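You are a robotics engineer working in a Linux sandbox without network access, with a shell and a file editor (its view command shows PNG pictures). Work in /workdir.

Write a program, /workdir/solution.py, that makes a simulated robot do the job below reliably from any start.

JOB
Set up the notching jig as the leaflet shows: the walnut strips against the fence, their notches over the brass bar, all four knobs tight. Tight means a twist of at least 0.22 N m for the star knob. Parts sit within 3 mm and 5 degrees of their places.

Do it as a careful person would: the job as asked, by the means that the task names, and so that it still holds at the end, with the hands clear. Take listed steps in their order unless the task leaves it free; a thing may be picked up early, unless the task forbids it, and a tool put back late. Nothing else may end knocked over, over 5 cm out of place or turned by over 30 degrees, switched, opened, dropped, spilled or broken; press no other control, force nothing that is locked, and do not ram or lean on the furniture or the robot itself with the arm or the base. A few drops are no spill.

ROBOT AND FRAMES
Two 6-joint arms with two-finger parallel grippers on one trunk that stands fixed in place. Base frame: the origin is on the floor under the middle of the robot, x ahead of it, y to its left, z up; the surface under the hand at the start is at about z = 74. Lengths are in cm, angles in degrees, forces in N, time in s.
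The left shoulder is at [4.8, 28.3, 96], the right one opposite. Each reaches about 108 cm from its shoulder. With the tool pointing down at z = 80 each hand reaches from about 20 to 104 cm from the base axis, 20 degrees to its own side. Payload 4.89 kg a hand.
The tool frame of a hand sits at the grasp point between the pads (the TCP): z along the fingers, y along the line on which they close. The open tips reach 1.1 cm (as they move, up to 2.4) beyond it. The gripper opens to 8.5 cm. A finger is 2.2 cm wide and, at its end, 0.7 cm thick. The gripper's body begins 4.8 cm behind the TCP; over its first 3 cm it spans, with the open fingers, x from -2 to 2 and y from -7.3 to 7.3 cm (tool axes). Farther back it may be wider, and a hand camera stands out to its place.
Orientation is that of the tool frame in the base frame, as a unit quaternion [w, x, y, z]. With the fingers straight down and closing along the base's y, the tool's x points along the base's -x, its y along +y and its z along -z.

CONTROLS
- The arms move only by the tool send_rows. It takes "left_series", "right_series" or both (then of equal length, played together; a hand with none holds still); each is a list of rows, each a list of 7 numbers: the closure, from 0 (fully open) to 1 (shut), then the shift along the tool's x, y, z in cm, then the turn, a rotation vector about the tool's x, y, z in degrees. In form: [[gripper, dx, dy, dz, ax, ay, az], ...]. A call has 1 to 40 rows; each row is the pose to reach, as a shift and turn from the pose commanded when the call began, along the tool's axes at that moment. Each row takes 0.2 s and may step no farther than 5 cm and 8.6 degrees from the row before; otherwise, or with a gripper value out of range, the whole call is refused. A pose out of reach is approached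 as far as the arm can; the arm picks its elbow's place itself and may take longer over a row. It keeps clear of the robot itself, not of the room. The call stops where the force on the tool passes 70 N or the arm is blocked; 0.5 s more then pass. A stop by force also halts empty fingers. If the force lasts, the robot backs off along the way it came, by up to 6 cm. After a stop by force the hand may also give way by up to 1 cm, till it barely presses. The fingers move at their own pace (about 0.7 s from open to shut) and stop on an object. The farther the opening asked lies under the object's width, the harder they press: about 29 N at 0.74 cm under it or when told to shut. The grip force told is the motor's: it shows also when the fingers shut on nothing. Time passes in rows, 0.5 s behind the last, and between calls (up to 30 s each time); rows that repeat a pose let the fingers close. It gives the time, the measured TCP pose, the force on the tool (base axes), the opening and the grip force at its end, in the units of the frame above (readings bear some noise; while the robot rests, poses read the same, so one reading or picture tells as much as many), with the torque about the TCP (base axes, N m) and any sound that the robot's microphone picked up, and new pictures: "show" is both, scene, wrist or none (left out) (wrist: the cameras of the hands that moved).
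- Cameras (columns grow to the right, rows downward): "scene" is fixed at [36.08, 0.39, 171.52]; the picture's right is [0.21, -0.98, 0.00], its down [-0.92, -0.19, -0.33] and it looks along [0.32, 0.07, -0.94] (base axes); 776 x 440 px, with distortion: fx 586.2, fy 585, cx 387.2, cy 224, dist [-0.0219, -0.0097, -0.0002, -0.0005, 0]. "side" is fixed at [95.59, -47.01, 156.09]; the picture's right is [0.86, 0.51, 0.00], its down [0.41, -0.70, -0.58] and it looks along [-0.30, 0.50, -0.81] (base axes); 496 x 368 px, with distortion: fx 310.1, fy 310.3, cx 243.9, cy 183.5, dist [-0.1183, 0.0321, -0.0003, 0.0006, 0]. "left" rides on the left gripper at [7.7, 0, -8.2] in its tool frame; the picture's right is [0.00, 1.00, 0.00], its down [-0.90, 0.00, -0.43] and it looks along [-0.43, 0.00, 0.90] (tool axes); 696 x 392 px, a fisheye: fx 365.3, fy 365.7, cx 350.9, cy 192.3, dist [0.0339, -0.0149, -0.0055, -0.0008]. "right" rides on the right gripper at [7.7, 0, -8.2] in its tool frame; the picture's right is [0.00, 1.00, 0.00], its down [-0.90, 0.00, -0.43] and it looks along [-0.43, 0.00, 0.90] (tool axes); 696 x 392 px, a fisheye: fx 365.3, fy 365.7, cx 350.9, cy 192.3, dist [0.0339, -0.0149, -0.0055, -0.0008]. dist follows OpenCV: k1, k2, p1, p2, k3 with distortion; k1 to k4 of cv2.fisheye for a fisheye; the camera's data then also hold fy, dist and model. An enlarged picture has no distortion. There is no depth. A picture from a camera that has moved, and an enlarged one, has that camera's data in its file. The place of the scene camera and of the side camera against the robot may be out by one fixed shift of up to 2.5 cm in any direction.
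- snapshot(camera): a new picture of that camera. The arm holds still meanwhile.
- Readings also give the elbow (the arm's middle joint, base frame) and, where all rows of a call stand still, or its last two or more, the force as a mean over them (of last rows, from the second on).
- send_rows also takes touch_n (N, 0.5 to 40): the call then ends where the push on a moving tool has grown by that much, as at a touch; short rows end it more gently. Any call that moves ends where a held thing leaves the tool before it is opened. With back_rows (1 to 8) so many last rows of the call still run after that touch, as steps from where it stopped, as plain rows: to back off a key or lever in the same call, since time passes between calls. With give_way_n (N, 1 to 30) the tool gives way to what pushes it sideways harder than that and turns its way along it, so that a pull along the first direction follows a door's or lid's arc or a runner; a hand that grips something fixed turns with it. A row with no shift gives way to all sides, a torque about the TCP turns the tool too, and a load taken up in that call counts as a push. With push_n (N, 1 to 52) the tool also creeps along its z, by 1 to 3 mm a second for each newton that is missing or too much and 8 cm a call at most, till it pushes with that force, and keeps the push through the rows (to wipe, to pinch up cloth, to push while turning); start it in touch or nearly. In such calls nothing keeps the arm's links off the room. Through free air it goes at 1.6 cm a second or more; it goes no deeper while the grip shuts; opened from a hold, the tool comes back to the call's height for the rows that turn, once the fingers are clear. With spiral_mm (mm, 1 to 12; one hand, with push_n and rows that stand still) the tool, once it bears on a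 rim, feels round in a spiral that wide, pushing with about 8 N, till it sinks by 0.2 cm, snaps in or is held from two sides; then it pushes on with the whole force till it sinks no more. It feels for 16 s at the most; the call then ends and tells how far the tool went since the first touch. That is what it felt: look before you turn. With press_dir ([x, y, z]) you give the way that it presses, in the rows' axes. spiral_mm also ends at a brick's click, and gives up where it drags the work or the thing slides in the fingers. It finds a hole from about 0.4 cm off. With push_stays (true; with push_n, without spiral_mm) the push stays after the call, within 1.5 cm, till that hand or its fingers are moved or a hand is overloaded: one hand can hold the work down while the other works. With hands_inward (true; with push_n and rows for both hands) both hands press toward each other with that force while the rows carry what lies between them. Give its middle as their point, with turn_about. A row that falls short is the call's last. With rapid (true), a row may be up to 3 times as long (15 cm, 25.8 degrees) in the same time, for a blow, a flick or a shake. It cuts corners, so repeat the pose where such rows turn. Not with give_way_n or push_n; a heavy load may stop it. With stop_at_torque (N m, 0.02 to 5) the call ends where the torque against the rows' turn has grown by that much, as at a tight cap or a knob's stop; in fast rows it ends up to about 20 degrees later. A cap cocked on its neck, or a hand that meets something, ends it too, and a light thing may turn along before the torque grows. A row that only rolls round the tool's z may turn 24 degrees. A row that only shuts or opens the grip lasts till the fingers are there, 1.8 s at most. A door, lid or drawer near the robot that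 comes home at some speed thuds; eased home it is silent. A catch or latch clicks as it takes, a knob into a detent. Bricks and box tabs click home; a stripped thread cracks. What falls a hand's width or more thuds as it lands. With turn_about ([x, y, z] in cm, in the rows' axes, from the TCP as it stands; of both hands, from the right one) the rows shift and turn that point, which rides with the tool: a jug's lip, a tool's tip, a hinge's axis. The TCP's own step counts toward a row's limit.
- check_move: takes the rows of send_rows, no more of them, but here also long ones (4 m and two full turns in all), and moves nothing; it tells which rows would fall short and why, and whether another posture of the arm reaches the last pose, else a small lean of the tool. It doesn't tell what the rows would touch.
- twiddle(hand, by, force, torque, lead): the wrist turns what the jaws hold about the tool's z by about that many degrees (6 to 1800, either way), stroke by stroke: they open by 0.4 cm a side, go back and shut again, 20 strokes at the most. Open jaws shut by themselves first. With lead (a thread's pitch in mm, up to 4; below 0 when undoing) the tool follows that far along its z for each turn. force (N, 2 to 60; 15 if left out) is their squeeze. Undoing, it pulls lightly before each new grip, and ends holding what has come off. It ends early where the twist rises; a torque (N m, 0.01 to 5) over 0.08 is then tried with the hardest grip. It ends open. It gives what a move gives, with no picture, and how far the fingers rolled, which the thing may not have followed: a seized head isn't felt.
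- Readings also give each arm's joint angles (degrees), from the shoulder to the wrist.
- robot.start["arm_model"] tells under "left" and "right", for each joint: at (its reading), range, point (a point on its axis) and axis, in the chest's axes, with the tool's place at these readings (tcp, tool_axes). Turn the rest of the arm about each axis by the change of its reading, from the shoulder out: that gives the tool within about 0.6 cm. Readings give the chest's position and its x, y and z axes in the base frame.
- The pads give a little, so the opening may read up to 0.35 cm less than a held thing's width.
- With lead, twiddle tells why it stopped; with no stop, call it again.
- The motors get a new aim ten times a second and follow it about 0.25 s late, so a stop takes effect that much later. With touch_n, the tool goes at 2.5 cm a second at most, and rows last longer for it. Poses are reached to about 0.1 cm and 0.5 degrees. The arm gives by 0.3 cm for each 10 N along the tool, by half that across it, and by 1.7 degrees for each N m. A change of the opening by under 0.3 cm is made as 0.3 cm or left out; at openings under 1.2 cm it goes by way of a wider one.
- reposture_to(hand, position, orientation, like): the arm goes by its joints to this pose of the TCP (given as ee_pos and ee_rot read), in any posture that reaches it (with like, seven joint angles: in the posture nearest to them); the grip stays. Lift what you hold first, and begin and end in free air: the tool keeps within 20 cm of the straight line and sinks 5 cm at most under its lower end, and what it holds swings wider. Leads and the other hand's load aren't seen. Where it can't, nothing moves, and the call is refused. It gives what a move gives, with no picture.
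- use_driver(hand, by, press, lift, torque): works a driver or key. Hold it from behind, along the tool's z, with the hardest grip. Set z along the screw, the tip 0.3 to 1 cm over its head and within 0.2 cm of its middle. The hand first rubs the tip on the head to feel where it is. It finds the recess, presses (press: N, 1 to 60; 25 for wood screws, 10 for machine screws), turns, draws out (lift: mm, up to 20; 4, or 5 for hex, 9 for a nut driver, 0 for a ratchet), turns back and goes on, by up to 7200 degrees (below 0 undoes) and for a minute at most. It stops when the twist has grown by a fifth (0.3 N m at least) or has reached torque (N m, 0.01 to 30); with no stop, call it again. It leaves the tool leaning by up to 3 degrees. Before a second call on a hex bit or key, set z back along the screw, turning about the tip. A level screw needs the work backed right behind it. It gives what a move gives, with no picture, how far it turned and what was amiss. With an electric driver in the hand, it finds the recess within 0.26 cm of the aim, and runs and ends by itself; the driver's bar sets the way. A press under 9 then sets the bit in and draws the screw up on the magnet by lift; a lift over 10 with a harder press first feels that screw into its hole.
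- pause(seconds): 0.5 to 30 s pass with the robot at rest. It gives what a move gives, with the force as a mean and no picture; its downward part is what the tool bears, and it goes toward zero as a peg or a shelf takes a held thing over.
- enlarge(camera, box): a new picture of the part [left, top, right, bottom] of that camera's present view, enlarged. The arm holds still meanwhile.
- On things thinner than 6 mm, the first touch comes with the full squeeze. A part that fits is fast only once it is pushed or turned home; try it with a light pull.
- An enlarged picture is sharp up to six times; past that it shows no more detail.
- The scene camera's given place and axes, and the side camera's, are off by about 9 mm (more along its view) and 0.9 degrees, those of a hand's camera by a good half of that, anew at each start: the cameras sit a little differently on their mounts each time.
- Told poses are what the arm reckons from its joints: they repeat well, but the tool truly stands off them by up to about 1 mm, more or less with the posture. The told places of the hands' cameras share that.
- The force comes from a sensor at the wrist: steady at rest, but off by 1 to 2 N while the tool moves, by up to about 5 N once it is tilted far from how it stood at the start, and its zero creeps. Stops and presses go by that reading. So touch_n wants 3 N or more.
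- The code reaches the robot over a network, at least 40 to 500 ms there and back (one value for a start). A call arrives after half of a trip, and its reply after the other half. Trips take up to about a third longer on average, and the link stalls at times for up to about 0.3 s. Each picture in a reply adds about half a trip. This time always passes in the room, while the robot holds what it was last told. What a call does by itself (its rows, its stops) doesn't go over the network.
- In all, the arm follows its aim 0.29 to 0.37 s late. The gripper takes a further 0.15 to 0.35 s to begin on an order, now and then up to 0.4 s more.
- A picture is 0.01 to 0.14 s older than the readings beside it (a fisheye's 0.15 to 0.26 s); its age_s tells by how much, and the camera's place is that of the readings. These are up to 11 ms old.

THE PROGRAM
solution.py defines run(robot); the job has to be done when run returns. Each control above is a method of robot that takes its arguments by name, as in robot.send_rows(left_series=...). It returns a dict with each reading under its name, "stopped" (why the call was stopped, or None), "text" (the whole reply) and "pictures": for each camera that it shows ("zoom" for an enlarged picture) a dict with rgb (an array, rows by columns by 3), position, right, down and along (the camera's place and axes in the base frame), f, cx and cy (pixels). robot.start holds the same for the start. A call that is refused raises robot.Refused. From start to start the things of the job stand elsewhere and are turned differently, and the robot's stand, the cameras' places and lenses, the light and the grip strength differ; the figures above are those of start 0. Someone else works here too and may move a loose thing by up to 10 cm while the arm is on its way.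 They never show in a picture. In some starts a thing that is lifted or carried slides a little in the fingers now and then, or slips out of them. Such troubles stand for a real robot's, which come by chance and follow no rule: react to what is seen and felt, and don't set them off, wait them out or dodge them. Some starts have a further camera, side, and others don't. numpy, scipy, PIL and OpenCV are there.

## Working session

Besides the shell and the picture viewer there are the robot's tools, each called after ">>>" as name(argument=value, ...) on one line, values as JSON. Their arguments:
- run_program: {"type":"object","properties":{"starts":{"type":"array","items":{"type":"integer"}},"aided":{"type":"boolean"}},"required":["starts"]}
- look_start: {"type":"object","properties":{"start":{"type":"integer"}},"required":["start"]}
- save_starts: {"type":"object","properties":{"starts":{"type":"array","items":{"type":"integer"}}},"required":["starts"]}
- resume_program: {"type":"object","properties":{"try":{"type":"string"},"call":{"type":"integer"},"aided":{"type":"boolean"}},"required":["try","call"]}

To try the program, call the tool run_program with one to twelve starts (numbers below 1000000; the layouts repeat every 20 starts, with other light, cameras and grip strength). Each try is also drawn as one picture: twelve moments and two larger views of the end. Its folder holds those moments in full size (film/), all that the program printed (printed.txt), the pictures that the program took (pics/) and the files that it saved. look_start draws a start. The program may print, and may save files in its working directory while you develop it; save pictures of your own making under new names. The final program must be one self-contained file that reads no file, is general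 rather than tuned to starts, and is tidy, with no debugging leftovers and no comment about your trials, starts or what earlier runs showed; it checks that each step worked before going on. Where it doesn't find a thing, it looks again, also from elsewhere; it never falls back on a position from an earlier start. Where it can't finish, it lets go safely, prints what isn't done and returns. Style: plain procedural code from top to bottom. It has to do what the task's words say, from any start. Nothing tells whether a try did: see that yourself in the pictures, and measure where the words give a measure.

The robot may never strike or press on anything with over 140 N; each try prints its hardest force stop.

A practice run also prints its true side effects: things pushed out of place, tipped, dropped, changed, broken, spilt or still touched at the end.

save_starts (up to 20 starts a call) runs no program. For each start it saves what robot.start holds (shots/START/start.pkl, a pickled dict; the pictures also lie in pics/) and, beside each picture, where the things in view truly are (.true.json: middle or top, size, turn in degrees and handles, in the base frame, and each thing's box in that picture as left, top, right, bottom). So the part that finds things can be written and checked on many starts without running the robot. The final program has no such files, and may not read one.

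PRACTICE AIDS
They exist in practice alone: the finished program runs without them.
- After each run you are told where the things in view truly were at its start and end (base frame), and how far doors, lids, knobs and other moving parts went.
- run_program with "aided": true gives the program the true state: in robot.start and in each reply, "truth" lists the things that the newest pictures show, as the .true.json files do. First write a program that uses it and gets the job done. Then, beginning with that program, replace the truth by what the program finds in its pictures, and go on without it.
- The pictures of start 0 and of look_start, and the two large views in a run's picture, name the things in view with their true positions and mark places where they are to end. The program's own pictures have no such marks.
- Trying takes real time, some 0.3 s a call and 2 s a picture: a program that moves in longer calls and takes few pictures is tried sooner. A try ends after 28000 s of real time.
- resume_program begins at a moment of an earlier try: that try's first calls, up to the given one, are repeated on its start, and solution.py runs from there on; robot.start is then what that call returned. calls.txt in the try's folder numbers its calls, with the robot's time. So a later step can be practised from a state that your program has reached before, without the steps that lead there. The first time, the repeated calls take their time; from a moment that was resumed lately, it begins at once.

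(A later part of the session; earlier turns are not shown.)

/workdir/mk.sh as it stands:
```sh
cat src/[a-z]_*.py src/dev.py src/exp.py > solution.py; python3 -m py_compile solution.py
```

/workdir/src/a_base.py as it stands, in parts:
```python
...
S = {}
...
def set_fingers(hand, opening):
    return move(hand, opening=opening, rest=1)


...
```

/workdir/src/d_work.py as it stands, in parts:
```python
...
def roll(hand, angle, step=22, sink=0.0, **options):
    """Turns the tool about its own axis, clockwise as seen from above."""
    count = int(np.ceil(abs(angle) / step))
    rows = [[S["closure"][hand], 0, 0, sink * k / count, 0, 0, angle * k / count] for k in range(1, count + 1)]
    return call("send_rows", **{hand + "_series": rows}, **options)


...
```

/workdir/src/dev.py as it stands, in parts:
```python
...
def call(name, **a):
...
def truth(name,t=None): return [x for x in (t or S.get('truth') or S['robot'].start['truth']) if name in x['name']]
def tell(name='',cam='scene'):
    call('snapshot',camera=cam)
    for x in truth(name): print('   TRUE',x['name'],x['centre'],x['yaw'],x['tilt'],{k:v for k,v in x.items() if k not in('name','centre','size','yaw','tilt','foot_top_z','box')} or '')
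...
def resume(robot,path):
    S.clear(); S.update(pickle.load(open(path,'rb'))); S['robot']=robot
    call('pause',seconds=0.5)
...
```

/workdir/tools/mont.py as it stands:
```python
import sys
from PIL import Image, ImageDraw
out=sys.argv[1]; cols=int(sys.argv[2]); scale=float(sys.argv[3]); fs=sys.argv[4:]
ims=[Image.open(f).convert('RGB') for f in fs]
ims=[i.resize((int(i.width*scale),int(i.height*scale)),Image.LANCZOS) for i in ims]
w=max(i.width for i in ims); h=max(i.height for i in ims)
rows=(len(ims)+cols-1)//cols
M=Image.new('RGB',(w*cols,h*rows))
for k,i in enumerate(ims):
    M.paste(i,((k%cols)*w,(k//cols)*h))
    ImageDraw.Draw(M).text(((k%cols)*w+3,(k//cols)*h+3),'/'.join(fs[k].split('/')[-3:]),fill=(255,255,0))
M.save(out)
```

```bash
cd /workdir; D=runs/010_start0; sed -n '/^STEP 0/,/^STEP 2/p' $D/printed.txt | cut -c1-190 | sed 's/the commanded.*//' | head -60;  sed -n '/^STEP 10/,/^STEP 11/p' $D/printed.txt | cut -c1-170 | sed 's/the commanded.*//' | tail -24
```

```text
STEP 0 after call 30
  #31 54.1 send r  p[52.97  3.25 97.43] y-0.3 l10.1 F[ 0.4  0.2 -0.2] T[-0.04, 0.08, 0.01] g8.51/0.1 
look fence [54.93  3.07 77.16] y-93.50 t[ 0.06 -0.01] q=0.99 
  #33 58.2 send r  p[54.91  3.18 80.39] y86.6 l0.4 F[-0.1 -0.2  0.7] T[0.02, 0.01, 0.01] g5.83/0.0 
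  #34 60.2 send r {'touch_n': 5} p[54.92  3.03 76.92] y86.6 l0.3 F[0.1 0.1 1. ] T[-0.04, 0.04, 0.01] g5.79/0.0 
  #35 62.3 send r  p[54.93  3.05 76.94] y86.6 l0.5 F[-0.8 -0.2  0.5] T[0.16, -0.08, 0.01] g4.2/28.6 
  #36 63.4 send r  p[54.9   3.02 78.91] y86.6 l0.5 F[ 0.   0.3 -2.4] T[-0.06, 0.01, 0.0] g4.2/28.4 
  #37 67.1 send r  p[75.07  2.84 84.11] y89.7 l0.5 F[ 0.   0.2 -1.1] T[-0.05, 0.02, 0.01] g4.2/29.0 
board board [69.51  2.84 75.99] y-0.29 t[ 0. -0.] q=0.98 d=[ 0.04  0.01 -0.  ] y-0.24 t[-0. -0.]
  #40 70.5 send l  p[78.23 23.74 91.99] y-0.3 l0.1 F[ 0.4 -0.3  0.2] T[0.04, 0.04, -0.01] g8.51/0.1 
held fence [75.05  2.85 84.33] y89.60 t[0.03 0.25] q=0.99 d=[ 0.03  0.02 -0.02] y0.02 t[0.16 0.17]
  #42 71.8 send r  p[75.18  2.76 84.04] y90.2 l0.4 F[ 0.1  0.2 -1.8] T[-0.05, 0.03, -0.01] g4.2/28.6 
  #43 72.9 send r  p[75.1   2.75 84.1 ] y89.7 l0.4 F[ 0.  -0.2 -2.2] T[0.02, 0.01, 0.01] g4.2/27.8 
  #44 73.9 send r  p[75.19  2.76 84.13] y89.7 l0.4 F[-0.1  0.  -1.7] T[0.0, -0.01, 0.0] g4.2/28.2 
  #45 75.0 send r  p[75.08  2.78 84.08] y89.7 l0.4 F[ 0.1  0.4 -1.6] T[-0.06, 0.03, -0.01] g4.2/28.2 
  #46 77.7 send l  p[ 49.95  45.97 103.98] y0.3 l0.4 F[ 0.4 -0.2 -0.4] T[0.0, 0.05, 0.0] g8.51/0.0 
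  #47 82.0 send r {'touch_n': 10} p[75.12  2.8  78.93] y89.7 l0.2 F[-0.4 -0.7  3.8] T[0.02, 0.11, 0.01] g4.2/28.6 
lowered  [ 0.04  0.02 -0.06] y-0.11 t[-0.05 -0.15] q=0.00 
  #48 84.0 send r  p[75.11  2.8  78.94] y89.7 l0.2 F[-0.2 -0.1  0.5] T[-0.01, 0.0, 0.0] g5.64/0.0 
  #49 85.5 send r  p[75.14  2.78 85.78] y89.7 l0.2 F[-0.4 -0.2 -0.8] T[0.0, -0.06, 0.0] g5.64/0.1 
STEP 1 after call 49
  #50 89.0 send r  p[ 84.96 -22.54  84.47] y-0.1 l10.1 F[-0.1  0.6 -0.1] T[-0.1, 0.01, 0.01] g8.51/0.1 
look knob [ 83.53 -22.69  76.36] y-16.78 t[0.   0.01] q=0.93 
  #52 91.4 send r  p[ 83.56 -22.69  79.65] y-16.6 l0.1 F[0.1 0.1 0.4] T[-0.04, 0.02, 0.01] g5.04/0.0 
  #53 93.1 send r {'touch_n': 5} p[ 83.51 -22.7   77.37] y-16.6 l0.1 F[ 0.  -0.4  0.9] T[0.05, 0.01, 0.01] g5.04/0.0 
  #54 94.6 send r  p[ 83.51 -22.7   77.37] y-16.6 l0.0 F[0.  0.  0.8] T[-0.02, 0.0, 0.01] g3.44/28.5 
  #55 95.6 send r  p[ 83.49 -22.69  79.37] y-16.6 l0.1 F[-0.2  0.1 -0.6] T[-0.03, -0.01, -0.01] g3.44/28.5 
  #56 100.7 send r  p[75.22 14.01 84.65] y15.1 l0.4 F[-0.4 -0.1  0.5] T[0.02, -0.04, 0.0] g3.44/29.2 
board board [69.33  2.83 75.99] y-0.11 t[-0. -0.] q=0.98 d=[-0.18 -0.01 -0.  ] y0.18 t[-0. -0.]
held knob [75.32 14.01 83.52] y14.82 t[0.31 0.1 ] q=0.97 d=[ 0.07 -0.05 -0.12] y-0.02 t[-0.01  0.25]
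  #59 102.1 send r  p[74.88 14.05 84.64] y14.9 l0.3 F[ 0.5 -0.1  0. ] T[-0.01, 0.09, 0.0] g3.44/28.7 
  #60 103.2 send r  p[74.87 14.03 84.63] y15.1 l0.4 F[ 0.  -0.3  0. ] T[0.01, 0.03, -0.02] g3.44/29.1 
  #61 104.2 send r  p[74.86 14.03 84.6 ] y15.1 l0.8 F[ 0.2 -0.2  0.3] T[0.02, 0.07, -0.01] g3.44/28.0 
  #62 105.3 send r  p[74.75 14.   84.6 ] y15.1 l0.4 F[ 0.2 -0.2 -0.4] T[0.02, 0.04, -0.02] g3.44/28.8 
  #63 106.9 send r {'touch_n': 4} p[74.79 14.01 83.99] y15.1 l0.4 F[0.6 0.1 0.9] T[-0.01, 0.07, 0.0] g3.44/29.2 stopped in row 5 (right hand): the force on the tool changed by as much as was
lowered  [-0.06  0.    1.28] y-0.07 t[0.32 0.1 ] q=0.00 
  #64 108.7 send r {'stop_at_torque': 0.12} p[74.78 14.01 83.99] y-104.7 l0.3 F[0.2 0.  0.6] T[-0.04, 0.01, -0.02] g3.44/28.6 
  #65 110.2 send r  p[74.78 14.03 83.89] y-104.8 l0.3 F[ 0.  -0.1  0.3] T[0.0, 0.02, -0.01] g4.67/0.0 
  #66 113.1 send r  p[74.97 14.01 84.19] y135.5 l0.6 F[2.3 0.5 4.3] T[0.05, -0.19, -0.01] g4.77/2.1 
  #67 114.6 send r  p[74.73 13.93 85.29] y135.7 l0.7 F[-4.8 -5.  24.2] T[-0.11, 0.08, -0.02] g0.76/28.7 
  #68 115.9 send r {'stop_at_torque': 0.12} p[75.   13.77 85.28] y90.4 l0.3 F[ 0.2  0.  -0.2] T[-0.02, 0.04, 0.02] g0.0/22.9 stopped in row 3 (right hand): the torque grew by the amount aske
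  #69 117.6 send r  p[75.01 13.75 85.45] y90.3 l0.3 F[0.3 0.  0.1] T[0.0, 0.06, 0.0] g4.71/0.1 
  #70 119.5 send r  p[74.97 13.87 85.42] y-154.3 l0.6 F[-0.4  0.2  0.5] T[-0.04, -0.05, 0.0] g4.71/0.0 right hand out of reach, approached as far as the arm can: row 6 (row 6: joint 6 at its
  #71 121.3 send r  p[74.97 13.9  85.45] y-154.2 l0.6 F[-0.3  0.2  0.3] T[-0.03, -0.03, -0.01] g0.0/23.5 
  #72 122.2 send r  p[74.97 13.9  85.45] y-156.3 l0.7 F[-0.1 -0.4  0.3] T[0.04, -0.01, 0.0] g0.0/23.5 
  #73 123.1 send r  p[74.97 13.9  85.45] y-158.3 l0.7 F[-0.3  0.   0.3] T[-0.03, -0.04, 0.0] g0.0/23.5 
  #74 124.0 send r  p[74.97 13.9  85.46] y-160.1 l0.7 F[ 0.  -0.2  0.1] T[0.01, 0.02, -0.02] g0.0/23.1 
  #75 124.8 send r  p[74.97 13.9  85.46] y-162.3 l0.7 F[ 0.1 -0.1  0. ] T[0.0, 0.0, 0.0] g0.0/23.5 
  #76 125.7 send r  p[74.97 13.9  85.46] y-164.2 l0.7 F[-0.5 -0.1 -0.1] T[0.0, -0.07, 0.0] g0.0/23.3 
  #77 126.5 send r  p[74.98 13.9  85.47] y-166.3 l0.7 F[0.  0.3 0.1] T[-0.05, 0.0, -0.03] g0.0/23.2 
  #78 127.4 send r  p[74.93 13.88 85.49] y-168.4 l0.7 F[ 0.7 -0.5  0.3] T[0.04, 0.12, 0.0] g0.0/22.8 
  #79 128.3 send r  p[74.98 13.87 85.46] y-170.1 l0.6 F[-0.1  0.3 -0.3] T[-0.06, -0.03, 0.0] g0.0/23.1 
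  #80 129.2 send r  p[74.98 13.87 85.45] y-172.1 l0.7 F[-0.2 -0.2  0.1] T[0.02, -0.01, 0.0] g0.0/24.0 
  #81 130.2 send r  p[74.98 13.87 85.45] y-174.2 l0.7 F[-0.2 -0.3  0.2] T[0.04, -0.04, -0.02] g0.0/23.3 
  #82 131.7 paus r {'seconds': 1} p[74.98 13.87 85.45] y-174.2 l0.7 F[-0.2  0.   0.9] T[0.0, -0.02, -0.01] g0.0/22.9 
  #83 133.6 send r  p[74.98 13.87 85.46] y-174.2 l0.7 F[ 0.  -0.4  0.2] T[0.06, 0.01, -0.02] g4.88/0.1 
  #84 134.5 send r  p[74.95 13.88 85.97] y-174.2 l0.7 F[-0.1 -0.2 -0.3] T[0.01, 0.0, 0.0] g4.88/0.0 
STEP 2 after call 84
  #281 484.1 send r  p[67.43 10.08 82.86] y134.8 l1.2 F[-0.6 -0.1  0.1] T[-0.01, -0.08, 0.0] g4.67/0.0 
  #282 486.4 send r  p[67.41 10.07 82.87] y134.8 l1.2 F[-0.6 -0.5  0.1] T[0.04, -0.06, 0.0] g3.44/28.4 
  #283 490.8 send r {'stop_at_torque': 0.12} p[67.42 10.07 82.79] y-105.3 l0.8 F[1.  0.2 0.2] T[-0.03, 0.28, 0.02] g3.44/28.9 
  #284 492.3 send r  p[67.4  10.06 82.79] y-105.2 l1.2 F[-0.4 -0.3  0.2] T[0.04, -0.02, 0.01] g4.67/0.1 
  #285 495.2 send r  p[67.43 10.09 82.83] y135.0 l1.2 F[-0.4 -0.3  0. ] T[0.04, -0.06, 0.01] g4.67/0.0 
  #286 496.6 send r  p[67.42 10.04 82.8 ] y135.0 l1.3 F[-0.5 -0.3  0.1] T[0.01, -0.07, 0.0] g3.44/29.0 
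  #287 499.1 send r {'stop_at_torque': 0.12} p[67.4  10.07 82.76] y11.7 l0.9 F[-2.  -1.5  1. ] T[0.19, 0.14, -0.17] g3.44/28.6 stopped in row 8 (right hand): the torque g
  #288 500.6 send r  p[67.4  10.07 82.76] y12.3 l0.9 F[-0.6 -0.8 -0.1] T[0.1, -0.07, 0.0] g4.67/0.1 
  #289 502.5 send r  p[67.38 10.06 82.78] y132.5 l0.8 F[-0.5 -0.4  0.1] T[0.04, -0.06, 0.0] g4.67/0.1 
  #290 504.0 send r  p[67.4  10.08 82.8 ] y132.5 l0.8 F[1.7 1.6 0. ] T[-0.19, -0.13, 0.02] g3.48/28.7 
  #291 504.9 send r  p[67.4  10.08 82.79] y130.7 l0.8 F[0.4 1.  0.5] T[-0.01, -0.14, 0.19] g3.48/29.0 
  #292 505.7 send r  p[67.4  10.08 82.79] y128.6 l0.8 F[-0.7 -0.7  0.2] T[0.26, -0.18, 0.2] g3.48/28.3 
  #293 506.6 send r  p[67.41 10.08 82.79] y126.8 l0.8 F[-0.5  0.9  0.1] T[-0.05, -0.05, 0.26] g3.48/29.6 
  #294 507.5 send r  p[67.41 10.09 82.79] y124.8 l0.8 F[-0.9 -1.3  1.3] T[0.12, 0.02, 0.21] g3.48/28.9 
  #295 508.4 send r  p[67.41 10.09 82.79] y122.8 l0.8 F[-1.2 -0.6  0.9] T[-0.07, -0.06, 0.27] g3.44/29.0 
  #296 509.2 send r  p[67.41 10.09 82.79] y120.7 l0.9 F[ 0.7  0.8 -0.1] T[-0.09, -0.13, 0.32] g3.44/28.9 
  #297 510.1 send r  p[67.41 10.09 82.79] y118.8 l0.9 F[ 0.2 -0.1 -0.2] T[-0.14, -0.12, 0.33] g3.44/28.5 
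  #298 511.0 send r  p[67.42 10.1  82.79] y116.9 l0.9 F[-1.9 -0.5  1.3] T[-0.06, 0.01, 0.31] g3.44/29.2 
  #299 511.8 send r  p[67.41 10.1  82.79] y114.8 l0.9 F[ 0.6 -0.3  0.1] T[0.03, 0.21, 0.3] g3.44/28.7 
  #300 512.7 send r  p[67.42 10.1  82.79] y112.8 l0.9 F[-0.6 -0.7  0. ] T[-0.11, -0.2, 0.4] g3.44/28.4 
  #301 514.3 paus r {'seconds': 1} p[67.42 10.1  82.79] y112.4 l0.9 F[-2.6 -0.6  1.5] T[-0.08, -0.13, 0.21] g3.44/29.3 
  #302 515.8 send r  p[67.41 10.1  82.8 ] y112.4 l1.2 F[-0.7 -0.2  0.3] T[0.01, -0.09, 0.0] g4.88/0.0 
  #303 516.8 send r  p[67.42 10.1  85.92] y112.4 l1.2 F[-0.6 -0.1 -0.7] T[0.0, -0.08, 0.01] g4.88/0.0 
STEP 11 after call 303
```

```bash
cd /workdir; cp src/exp.py /tmp/exp_full.py; cat > src/exp.py <<'EOF'
def run(robot):
    resume(robot,'/workdir/runs/010_start0/state11.pkl')
    h='right'; S['closure'][h]=1.0
    for i in range(16):
        r=roll(h,5,step=2.5)
        if i%4==3:
            call('snapshot',camera='side')
            print([(t['name'][:5],t['centre'],t['yaw']) for t in truth('') if t['centre'][0]<70 and abs(t['centre'][1])<5 and 'bar' not in t['name']])
    set_fingers(h,4.9)
    tell('board')
EOF
sh mk.sh; python3 tools/mont.py /tmp/m.png 3 0.72 runs/010_start0/d057* runs/010_start0/d09*board* runs/010_start0/d*held_bar* runs/010_start0/d14*held_strip* runs/010_start0/d19*held_strip* runs/010_start0/d21*held_arm*
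```

```text
(no output)
```

>>> resume_program(try="010_start0", call=367, aided=true)

```text
start 0: the program ran to its end; ended at 663 s after 23 calls; force stops 0; side effects: none; picture: runs/011_start0/film.png
truly, at the start (base frame, cm): notching board middle [69.5, 2.9, 77.3], turned -90.0 degrees; pine fence middle [54.9, 3.2, 75.6], turned -93.0 degrees; brass index bar middle [48.7, 25.8, 74.8], turned 139.0 degrees; walnut strip middle [69.5, 34.2, 75.7], turned 0.0 degrees; walnut strip middle [69.5, 30.6, 75.7], turned 0.0 degrees; walnut strip middle [69.5, 27.0, 75.7], turned 0.0 degrees; walnut strip middle [69.5, 23.4, 75.7], turned 0.0 degrees; hold-down arm middle [61.8, -24.4, 75.6], turned -147.0 degrees; hold-down arm middle [47.9, -10.2, 74.8], turned 14.0 degrees; star knob middle [83.5, -22.6, 75.2], turned -47.0 degrees; star knob middle [71.6, -22.5, 75.2], turned -89.0 degrees; star knob middle [77.0, -16.4, 75.2], turned 82.0 degrees; star knob middle [85.7, -30.7, 75.2], turned 58.0 degrees
truly, at the end (base frame, cm): notching board middle [69.3, 2.8, 77.3], turned -90.0 degrees; pine fence middle [75.0, 2.7, 77.6], turned -90.0 degrees; brass index bar middle [69.7, 2.8, 76.0], turned 89.0 degrees; walnut strip middle [72.5, 2.7, 77.0], turned -90.0 degrees; walnut strip middle [71.8, 2.8, 77.0], turned -90.0 degrees; walnut strip middle [71.1, 2.8, 77.0], turned -90.0 degrees; walnut strip middle [70.4, 2.8, 77.0], turned -90.0 degrees; hold-down arm middle [67.9, 10.0, 77.6], turned -90.0 degrees; hold-down arm middle [67.8, -4.4, 77.6], turned -90.0 degrees; star knob middle [75.0, 13.9, 81.1], turned -68.0 degrees; star knob middle [74.9, -8.5, 81.1], turned 148.0 degrees; star knob middle [67.4, 10.0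, 80.4], turned 82.0 degrees; star knob middle [67.3, -4.4, 80.4], turned -8.0 degrees; leaflet middle [96.0, 3.6, 87.3], turned -88.0 degrees
  #304 642.3 paus r {'seconds': 0.5} p[67.35 -4.46 82.57] y107.0 l0.2 F[-0.2 -0.5  0. ] T[0.2, 0.05, 0.23] g3.44/29.0 
  #305 643.4 send r  p[67.35 -4.46 82.57] y102.5 l0.2 F[-0.1  0.4  0.3] T[0.03, 0.07, 0.48] g3.48/28.0 
  #306 644.5 send r  p[67.35 -4.46 82.57] y97.5 l0.3 F[ 1.3 -0.6  0.2] T[0.03, -0.02, 0.51] g3.48/28.8 
  #307 645.5 send r  p[67.35 -4.47 82.57] y92.8 l0.5 F[-1.6 -0.7  0.6] T[-0.03, -0.17, 0.76] g3.48/28.5 
  #308 646.6 send r  p[67.34 -4.46 82.57] y88.1 l0.5 F[-0.6 -1.   0.6] T[0.28, 0.31, 0.69] g3.48/28.7 
[('notch', [69.3, 2.8, 77.3], -90.0), ('hold-', [67.8, -4.4, 77.6], -90.0), ('star ', [67.3, -4.4, 80.4], -1.0)]
  #310 647.8 send r  p[67.32 -4.46 82.56] y83.1 l0.5 F[ 0.4 -0.8 -0.3] T[-0.15, -0.08, 0.79] g3.51/28.7 
  #311 648.9 send r  p[67.32 -4.44 82.55] y77.9 l0.6 F[ 0.   0.1 -0.3] T[-0.1, -0.16, 0.72] g3.65/28.9 
  #312 650.0 send r  p[67.32 -4.42 82.53] y73.0 l0.2 F[-0.6 -0.3  0.6] T[-0.03, -0.09, 0.75] g3.76/28.9 
  #313 651.2 send r  p[67.33 -4.41 82.52] y67.8 l0.2 F[-0.7 -0.4  0.4] T[-0.07, -0.14, 0.66] g3.84/28.2 
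[('notch', [69.3, 2.8, 77.3], -90.0), ('hold-', [67.8, -4.4, 77.6], -90.0), ('star ', [67.3, -4.4, 80.4], -8.0)]
  #315 653.2 send r  p[67.28 -4.48 82.52] y62.3 l0.5 F[ 0.1  0.7 -0.2] T[0.18, 0.19, 0.27] g3.91/28.7 
  #316 654.3 send r  p[67.31 -4.45 82.53] y57.4 l0.5 F[-2.9  0.  -0.2] T[0.12, 0.08, 0.47] g3.95/28.8 
  #317 655.4 send r  p[67.3  -4.45 82.55] y52.5 l0.5 F[-0.8 -0.1 -0.1] T[0.0, -0.08, 0.38] g4.01/28.5 
  #318 656.4 send r  p[67.31 -4.44 82.57] y47.1 l0.5 F[-0.7 -0.2 -0.6] T[0.01, -0.07, 0.31] g3.95/28.9 
[('notch', [69.3, 2.8, 77.3], -90.0), ('hold-', [67.8, -4.4, 77.6], -90.0), ('star ', [67.3, -4.4, 80.4], -9.0)]
  #320 657.6 send r  p[67.3  -4.45 82.58] y41.9 l0.5 F[-0.2 -0.5 -0.1] T[0.04, -0.07, 0.2] g3.91/28.7 
  #321 658.7 send r  p[67.29 -4.46 82.61] y36.8 l0.4 F[-0.9 -0.2 -0.1] T[-0.05, -0.11, 0.07] g3.84/28.8 
  #322 660.6 send r  p[67.31 -4.45 82.62] y31.3 l0.4 F[-1.9  0.   3. ] T[-0.02, 0.01, -0.1] g3.76/28.5 
  #323 661.7 send r  p[67.33 -4.44 82.61] y26.3 l0.4 F[-0.4 -0.4  2.3] T[0.01, -0.04, -0.19] g3.59/29.2 
[('notch', [69.3, 2.8, 77.3], -90.0), ('hold-', [67.8, -4.4, 77.6], -90.0), ('star ', [67.3, -4.4, 80.4], -8.0)]
  #325 663.3 send r  p[67.31 -4.45 82.56] y26.6 l0.4 F[-0.5 -0.1 -0.1] T[0.0, -0.06, 0.01] g4.92/0.1 
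   TRUE notching board [69.3, 2.8, 77.3] -90.0 0
```

View /tmp/m.png

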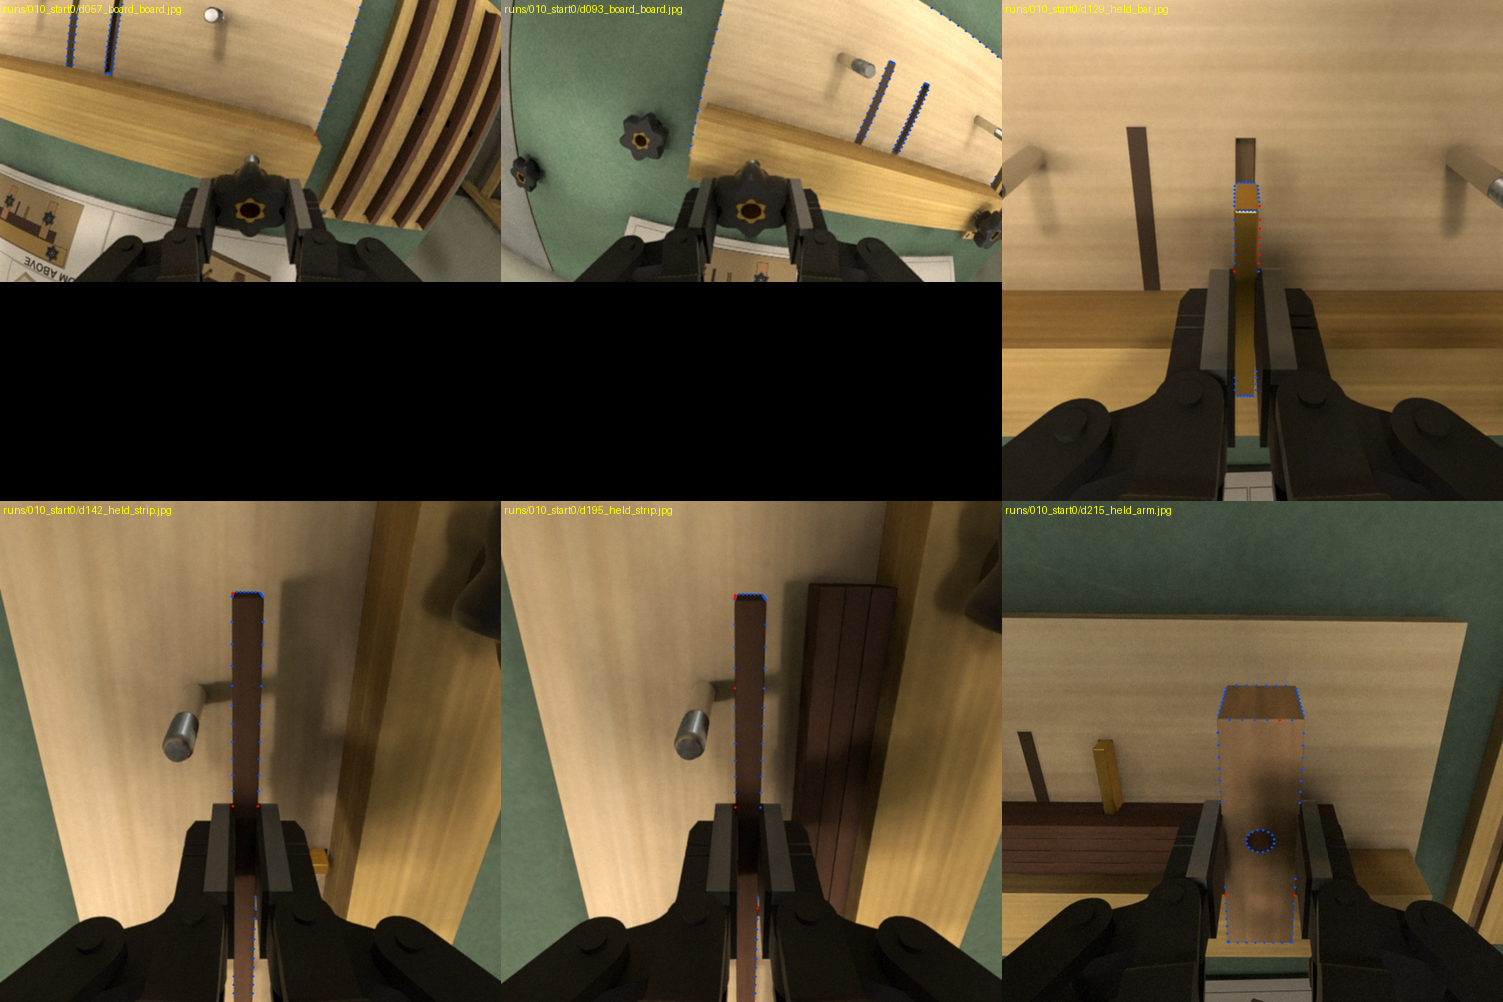

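```bash
cd /workdir && ls -la . src tools runs shots && cat mk.sh && cat src/a_base.py
```

```text
.:
total 80
drwxr-xr-x  9 agent agent  4096 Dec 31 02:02 .
drwxr-xr-x 22 root  root   4096 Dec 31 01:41 ..
drwxr-xr-x  2 agent agent  4096 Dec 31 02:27 __pycache__
-rw-r--r--  1 agent agent  2604 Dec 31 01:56 lib0.py
-rw-r--r--  1 agent agent    90 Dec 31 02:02 mk.sh
drwxr-xr-x  2 agent agent  4096 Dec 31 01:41 pics
drwxr-xr-x 12 agent agent  4096 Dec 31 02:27 runs
drwxr-xr-x 12 agent agent  4096 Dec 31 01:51 shots
-rw-r--r--  1 agent agent 30438 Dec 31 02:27 solution.py
drwxr-xr-x  2 agent agent  4096 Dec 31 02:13 src
drwxr-xr-x  3 agent agent  4096 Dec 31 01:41 start0
drwxr-xr-x  2 agent agent  4096 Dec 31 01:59 tools
-rw-r--r--  1 agent agent  2506 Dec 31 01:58 vis.py

runs:
total 48
drwxr-xr-x 12 agent agent 4096 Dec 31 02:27 .
drwxr-xr-x  9 agent agent 4096 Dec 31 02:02 ..
drwxr-xr-x  4 agent agent 4096 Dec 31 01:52 002_start0
drwxr-xr-x  4 agent agent 4096 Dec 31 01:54 003_start0
drwxr-xr-x  4 agent agent 4096 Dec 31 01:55 004_start0
drwxr-xr-x  4 agent agent 4096 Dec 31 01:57 005_start0
drwxr-xr-x  4 agent agent 4096 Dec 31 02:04 006_start0
drwxr-xr-x  4 agent agent 4096 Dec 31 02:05 007_start0
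drwxr-xr-x  4 agent agent 4096 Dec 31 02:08 008_start0
drwxr-xr-x  4 agent agent 4096 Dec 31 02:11 009_start0
drwxr-xr-x  4 agent agent 4096 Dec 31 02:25 010_start0
drwxr-xr-x  4 agent agent 4096 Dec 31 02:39 011_start0

shots:
total 48
drwxr-xr-x 12 agent agent 4096 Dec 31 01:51 .
drwxr-xr-x  9 agent agent 4096 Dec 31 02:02 ..
drwxr-xr-x  3 agent agent 4096 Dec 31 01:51 0
drwxr-xr-x  3 agent agent 4096 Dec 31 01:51 1
drwxr-xr-x  3 agent agent 4096 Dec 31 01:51 2
drwxr-xr-x  3 agent agent 4096 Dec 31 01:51 3
drwxr-xr-x  3 agent agent 4096 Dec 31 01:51 4
drwxr-xr-x  3 agent agent 4096 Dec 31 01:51 5
drwxr-xr-x  3 agent agent 4096 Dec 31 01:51 6
drwxr-xr-x  3 agent agent 4096 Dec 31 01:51 7
drwxr-xr-x  3 agent agent 4096 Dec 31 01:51 8
drwxr-xr-x  3 agent agent 4096 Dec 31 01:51 9

src:
total 48
drwxr-xr-x 2 agent agent  4096 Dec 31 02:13 .
drwxr-xr-x 9 agent agent  4096 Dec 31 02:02 ..
-rw-r--r-- 1 agent agent  5708 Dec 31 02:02 a_base.py
-rw-r--r-- 1 agent agent 14851 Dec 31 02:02 b_see.py
-rw-r--r-- 1 agent agent  6376 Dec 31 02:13 d_work.py
-rw-r--r-- 1 agent agent  3088 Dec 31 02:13 dev.py
-rw-r--r-- 1 agent agent   415 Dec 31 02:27 exp.py

tools:
total 36
drwxr-xr-x 2 agent agent 4096 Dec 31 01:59 .
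drwxr-xr-x 9 agent agent 4096 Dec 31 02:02 ..
-rw-r--r-- 1 agent agent 2602 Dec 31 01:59 geo.py
-rw-r--r-- 1 agent agent 2423 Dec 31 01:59 geo2.py
-rw-r--r-- 1 agent agent 1053 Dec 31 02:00 geo3.py
-rw-r--r-- 1 agent agent  564 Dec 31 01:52 mont.py
-rw-r--r-- 1 agent agent  533 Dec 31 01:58 o1.py
-rw-r--r-- 1 agent agent  676 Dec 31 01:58 o2.py
-rw-r--r-- 1 agent agent  718 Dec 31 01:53 tab.py
cat src/[a-z]_*.py src/dev.py src/exp.py > solution.py; python3 -m py_compile solution.py
"""Sets up the notching jig: fence, two knobs, brass bar, four strips, two hold-down arms, two knobs.

Lengths are in cm, angles in degrees. A pose is a pair (position, rotation matrix) in the base frame.
"""
import cv2
import numpy as np
from scipy.spatial.transform import Rotation

HANDS = ("left", "right")
OTHER = {"left": "right", "right": "left"}
SIDE = {"left": 1, "right": -1}
UP = np.array([0.0, 0.0, 1.0])
FINGERS_DOWN = np.diag([-1.0, 1.0, -1.0])
FULL_GAP = 8.5

# What the program has learnt so far: readings, camera corrections, where the board and the placed parts are.
S = {}


class Failed(Exception):
    """A step did not work."""


# ---------------------------------------------------------------- geometry

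def turn(*vector):
    return cv2.Rodrigues(np.radians(np.array(vector, float).ravel()))[0]


def turn_z(angle):
    return turn(0, 0, angle)


def turn_vector(rotation):
    return Rotation.from_matrix(rotation).as_rotvec(degrees=True)


def wrap(angle, period=360.0):
    return (angle + period / 2) % period - period / 2


def unit(vector):
    return vector / (np.linalg.norm(vector, axis=-1, keepdims=True) + 1e-12)


def chain(a, b):
    return a[0] + a[1] @ b[0], a[1] @ b[1]


def inverse(a):
    return -a[1].T @ a[0], a[1].T


def place_points(pose, points):
    return np.asarray(points, float) @ pose[1].T + pose[0]


def level(position, yaw=0.0):
    return np.array(position, float), turn_z(yaw)


def raised(pose, height):
    return pose[0] + height * UP, pose[1]


def heading(rotation):
    """The turn about the vertical, told by the y axis, which stays level in tools and parts."""
    return np.degrees(np.arctan2(-rotation[0, 1], rotation[1, 1]))


def lean(rotation):
    return np.degrees(np.arccos(np.clip(abs(rotation[2, 2]), 0, 1)))


def pointing_down(yaw, pitch=0.0):
    return turn_z(yaw) @ FINGERS_DOWN @ turn(0, pitch, 0)


def on_board(x, y, z, yaw=0.0):
    return chain(S["board"], level((x, y, z), yaw))


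# ---------------------------------------------------------------- moving

def call(name, **arguments):
    reply = getattr(S["robot"], name)(**arguments)
    S["now"].update({key: value for key, value in reply.items() if key.startswith(HANDS)})
    return reply


def tool(hand):
    w, x, y, z = S["now"][hand + "_ee_rot"]
    return np.array(S["now"][hand + "_ee_pos"]) + S["shift"][hand], Rotation.from_quat([x, y, z, w]).as_matrix()


def gap(hand):
    return S["now"][hand + "_finger_gap"]


def force(hand):
    return np.array(S["now"][hand + "_contact_force"], float)


def tip_depth(opening):
    """How far the finger tips reach beyond the TCP; they swing on an arc."""
    return np.sqrt(5.7 ** 2 - (opening / 2 - 0.55) ** 2) - 3.25


def wrist_yaw(hand, rotation):
    """The heading within the range that this wrist can turn through."""
    middle = -25 * SIDE[hand]
    return middle + wrap(heading(rotation) - middle)


def rows_to(hand, start, goals, step):
    """Poses from start through the goals, in steps that one row may take."""
    poses = []
    for goal in goals:
        yaw0, yaw1 = wrist_yaw(hand, start[1]), wrist_yaw(hand, goal[1])
        rest = turn_z(-yaw0) @ start[1]
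        tilt = turn_vector(rest.T @ turn_z(-yaw1) @ goal[1])
        count = int(max(np.linalg.norm(goal[0] - start[0]) / step, (abs(yaw1 - yaw0) + np.linalg.norm(tilt)) / 8)) + 1
        for share in np.arange(1, count + 1) / count:
            poses.append((start[0] + share * (goal[0] - start[0]),
                          turn_z(yaw0 + share * (yaw1 - yaw0)) @ rest @ turn(share * tilt)))
        start = goal
    return poses


def move(hand, *goals, opening=None, step=4.0, rest=0, **options):
    """Takes the tool through the goals in straight lines; gives the last reply."""
    if opening is not None:
        S["closure"][hand] = float(np.clip(1 - opening / FULL_GAP, 0, 1))
    poses = rows_to(hand, tool(hand), goals or [tool(hand)], step)
    poses += [poses[-1]] * rest
    while poses:
        start, rows = inverse(tool(hand)), []
        while poses and len(rows) < 40:
            shift, rotation = chain(start, poses[0])
            if rows and np.linalg.norm(turn_vector(rotation)) > 168:
                break
            rows.append([S["closure"][hand], *map(float, shift), *map(float, turn_vector(rotation))])
            poses.pop(0)
        reply = call("send_rows", **{hand + "_series": rows}, **options)
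        if reply["stopped"]:
            break
        if poses:
            poses = rows_to(hand, tool(hand), poses[:1], step) + poses[1:]
    return reply


def nudge(hand, shift, **options):
    position, rotation = tool(hand)
    return move(hand, (position + np.array(shift, float), rotation), **options)


def set_fingers(hand, opening):
    return move(hand, opening=opening, rest=1)


def settle_at(hand, goal, within=0.03):
    """Corrects the tool's pose till the readings agree with the goal."""
    for _ in range(4):
        position, rotation = tool(hand)
        if np.linalg.norm(position - goal[0]) < within and np.linalg.norm(turn_vector(rotation.T @ goal[1])) < 0.25:
            break
        move(hand, goal, rest=1)


def travel(hand, goal, height, **options):
    """Rises to the height, crosses over and comes down on the goal."""
    start = tool(hand)
    goals = [raised(start, height - start[0][2])] if start[0][2] < height - 0.5 else []
    if goal[0][2] < height - 0.5:
        goals.append(raised(goal, height - goal[0][2]))
    return move(hand, *goals, goal, **options)


def park(hand):
    spot = np.array([50.0, 46.0 * SIDE[hand], S["table"] + 30])
    if np.linalg.norm(tool(hand)[0] - spot) > 2:
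        travel(hand, (spot, pointing_down(0)), S["table"] + 16)
```

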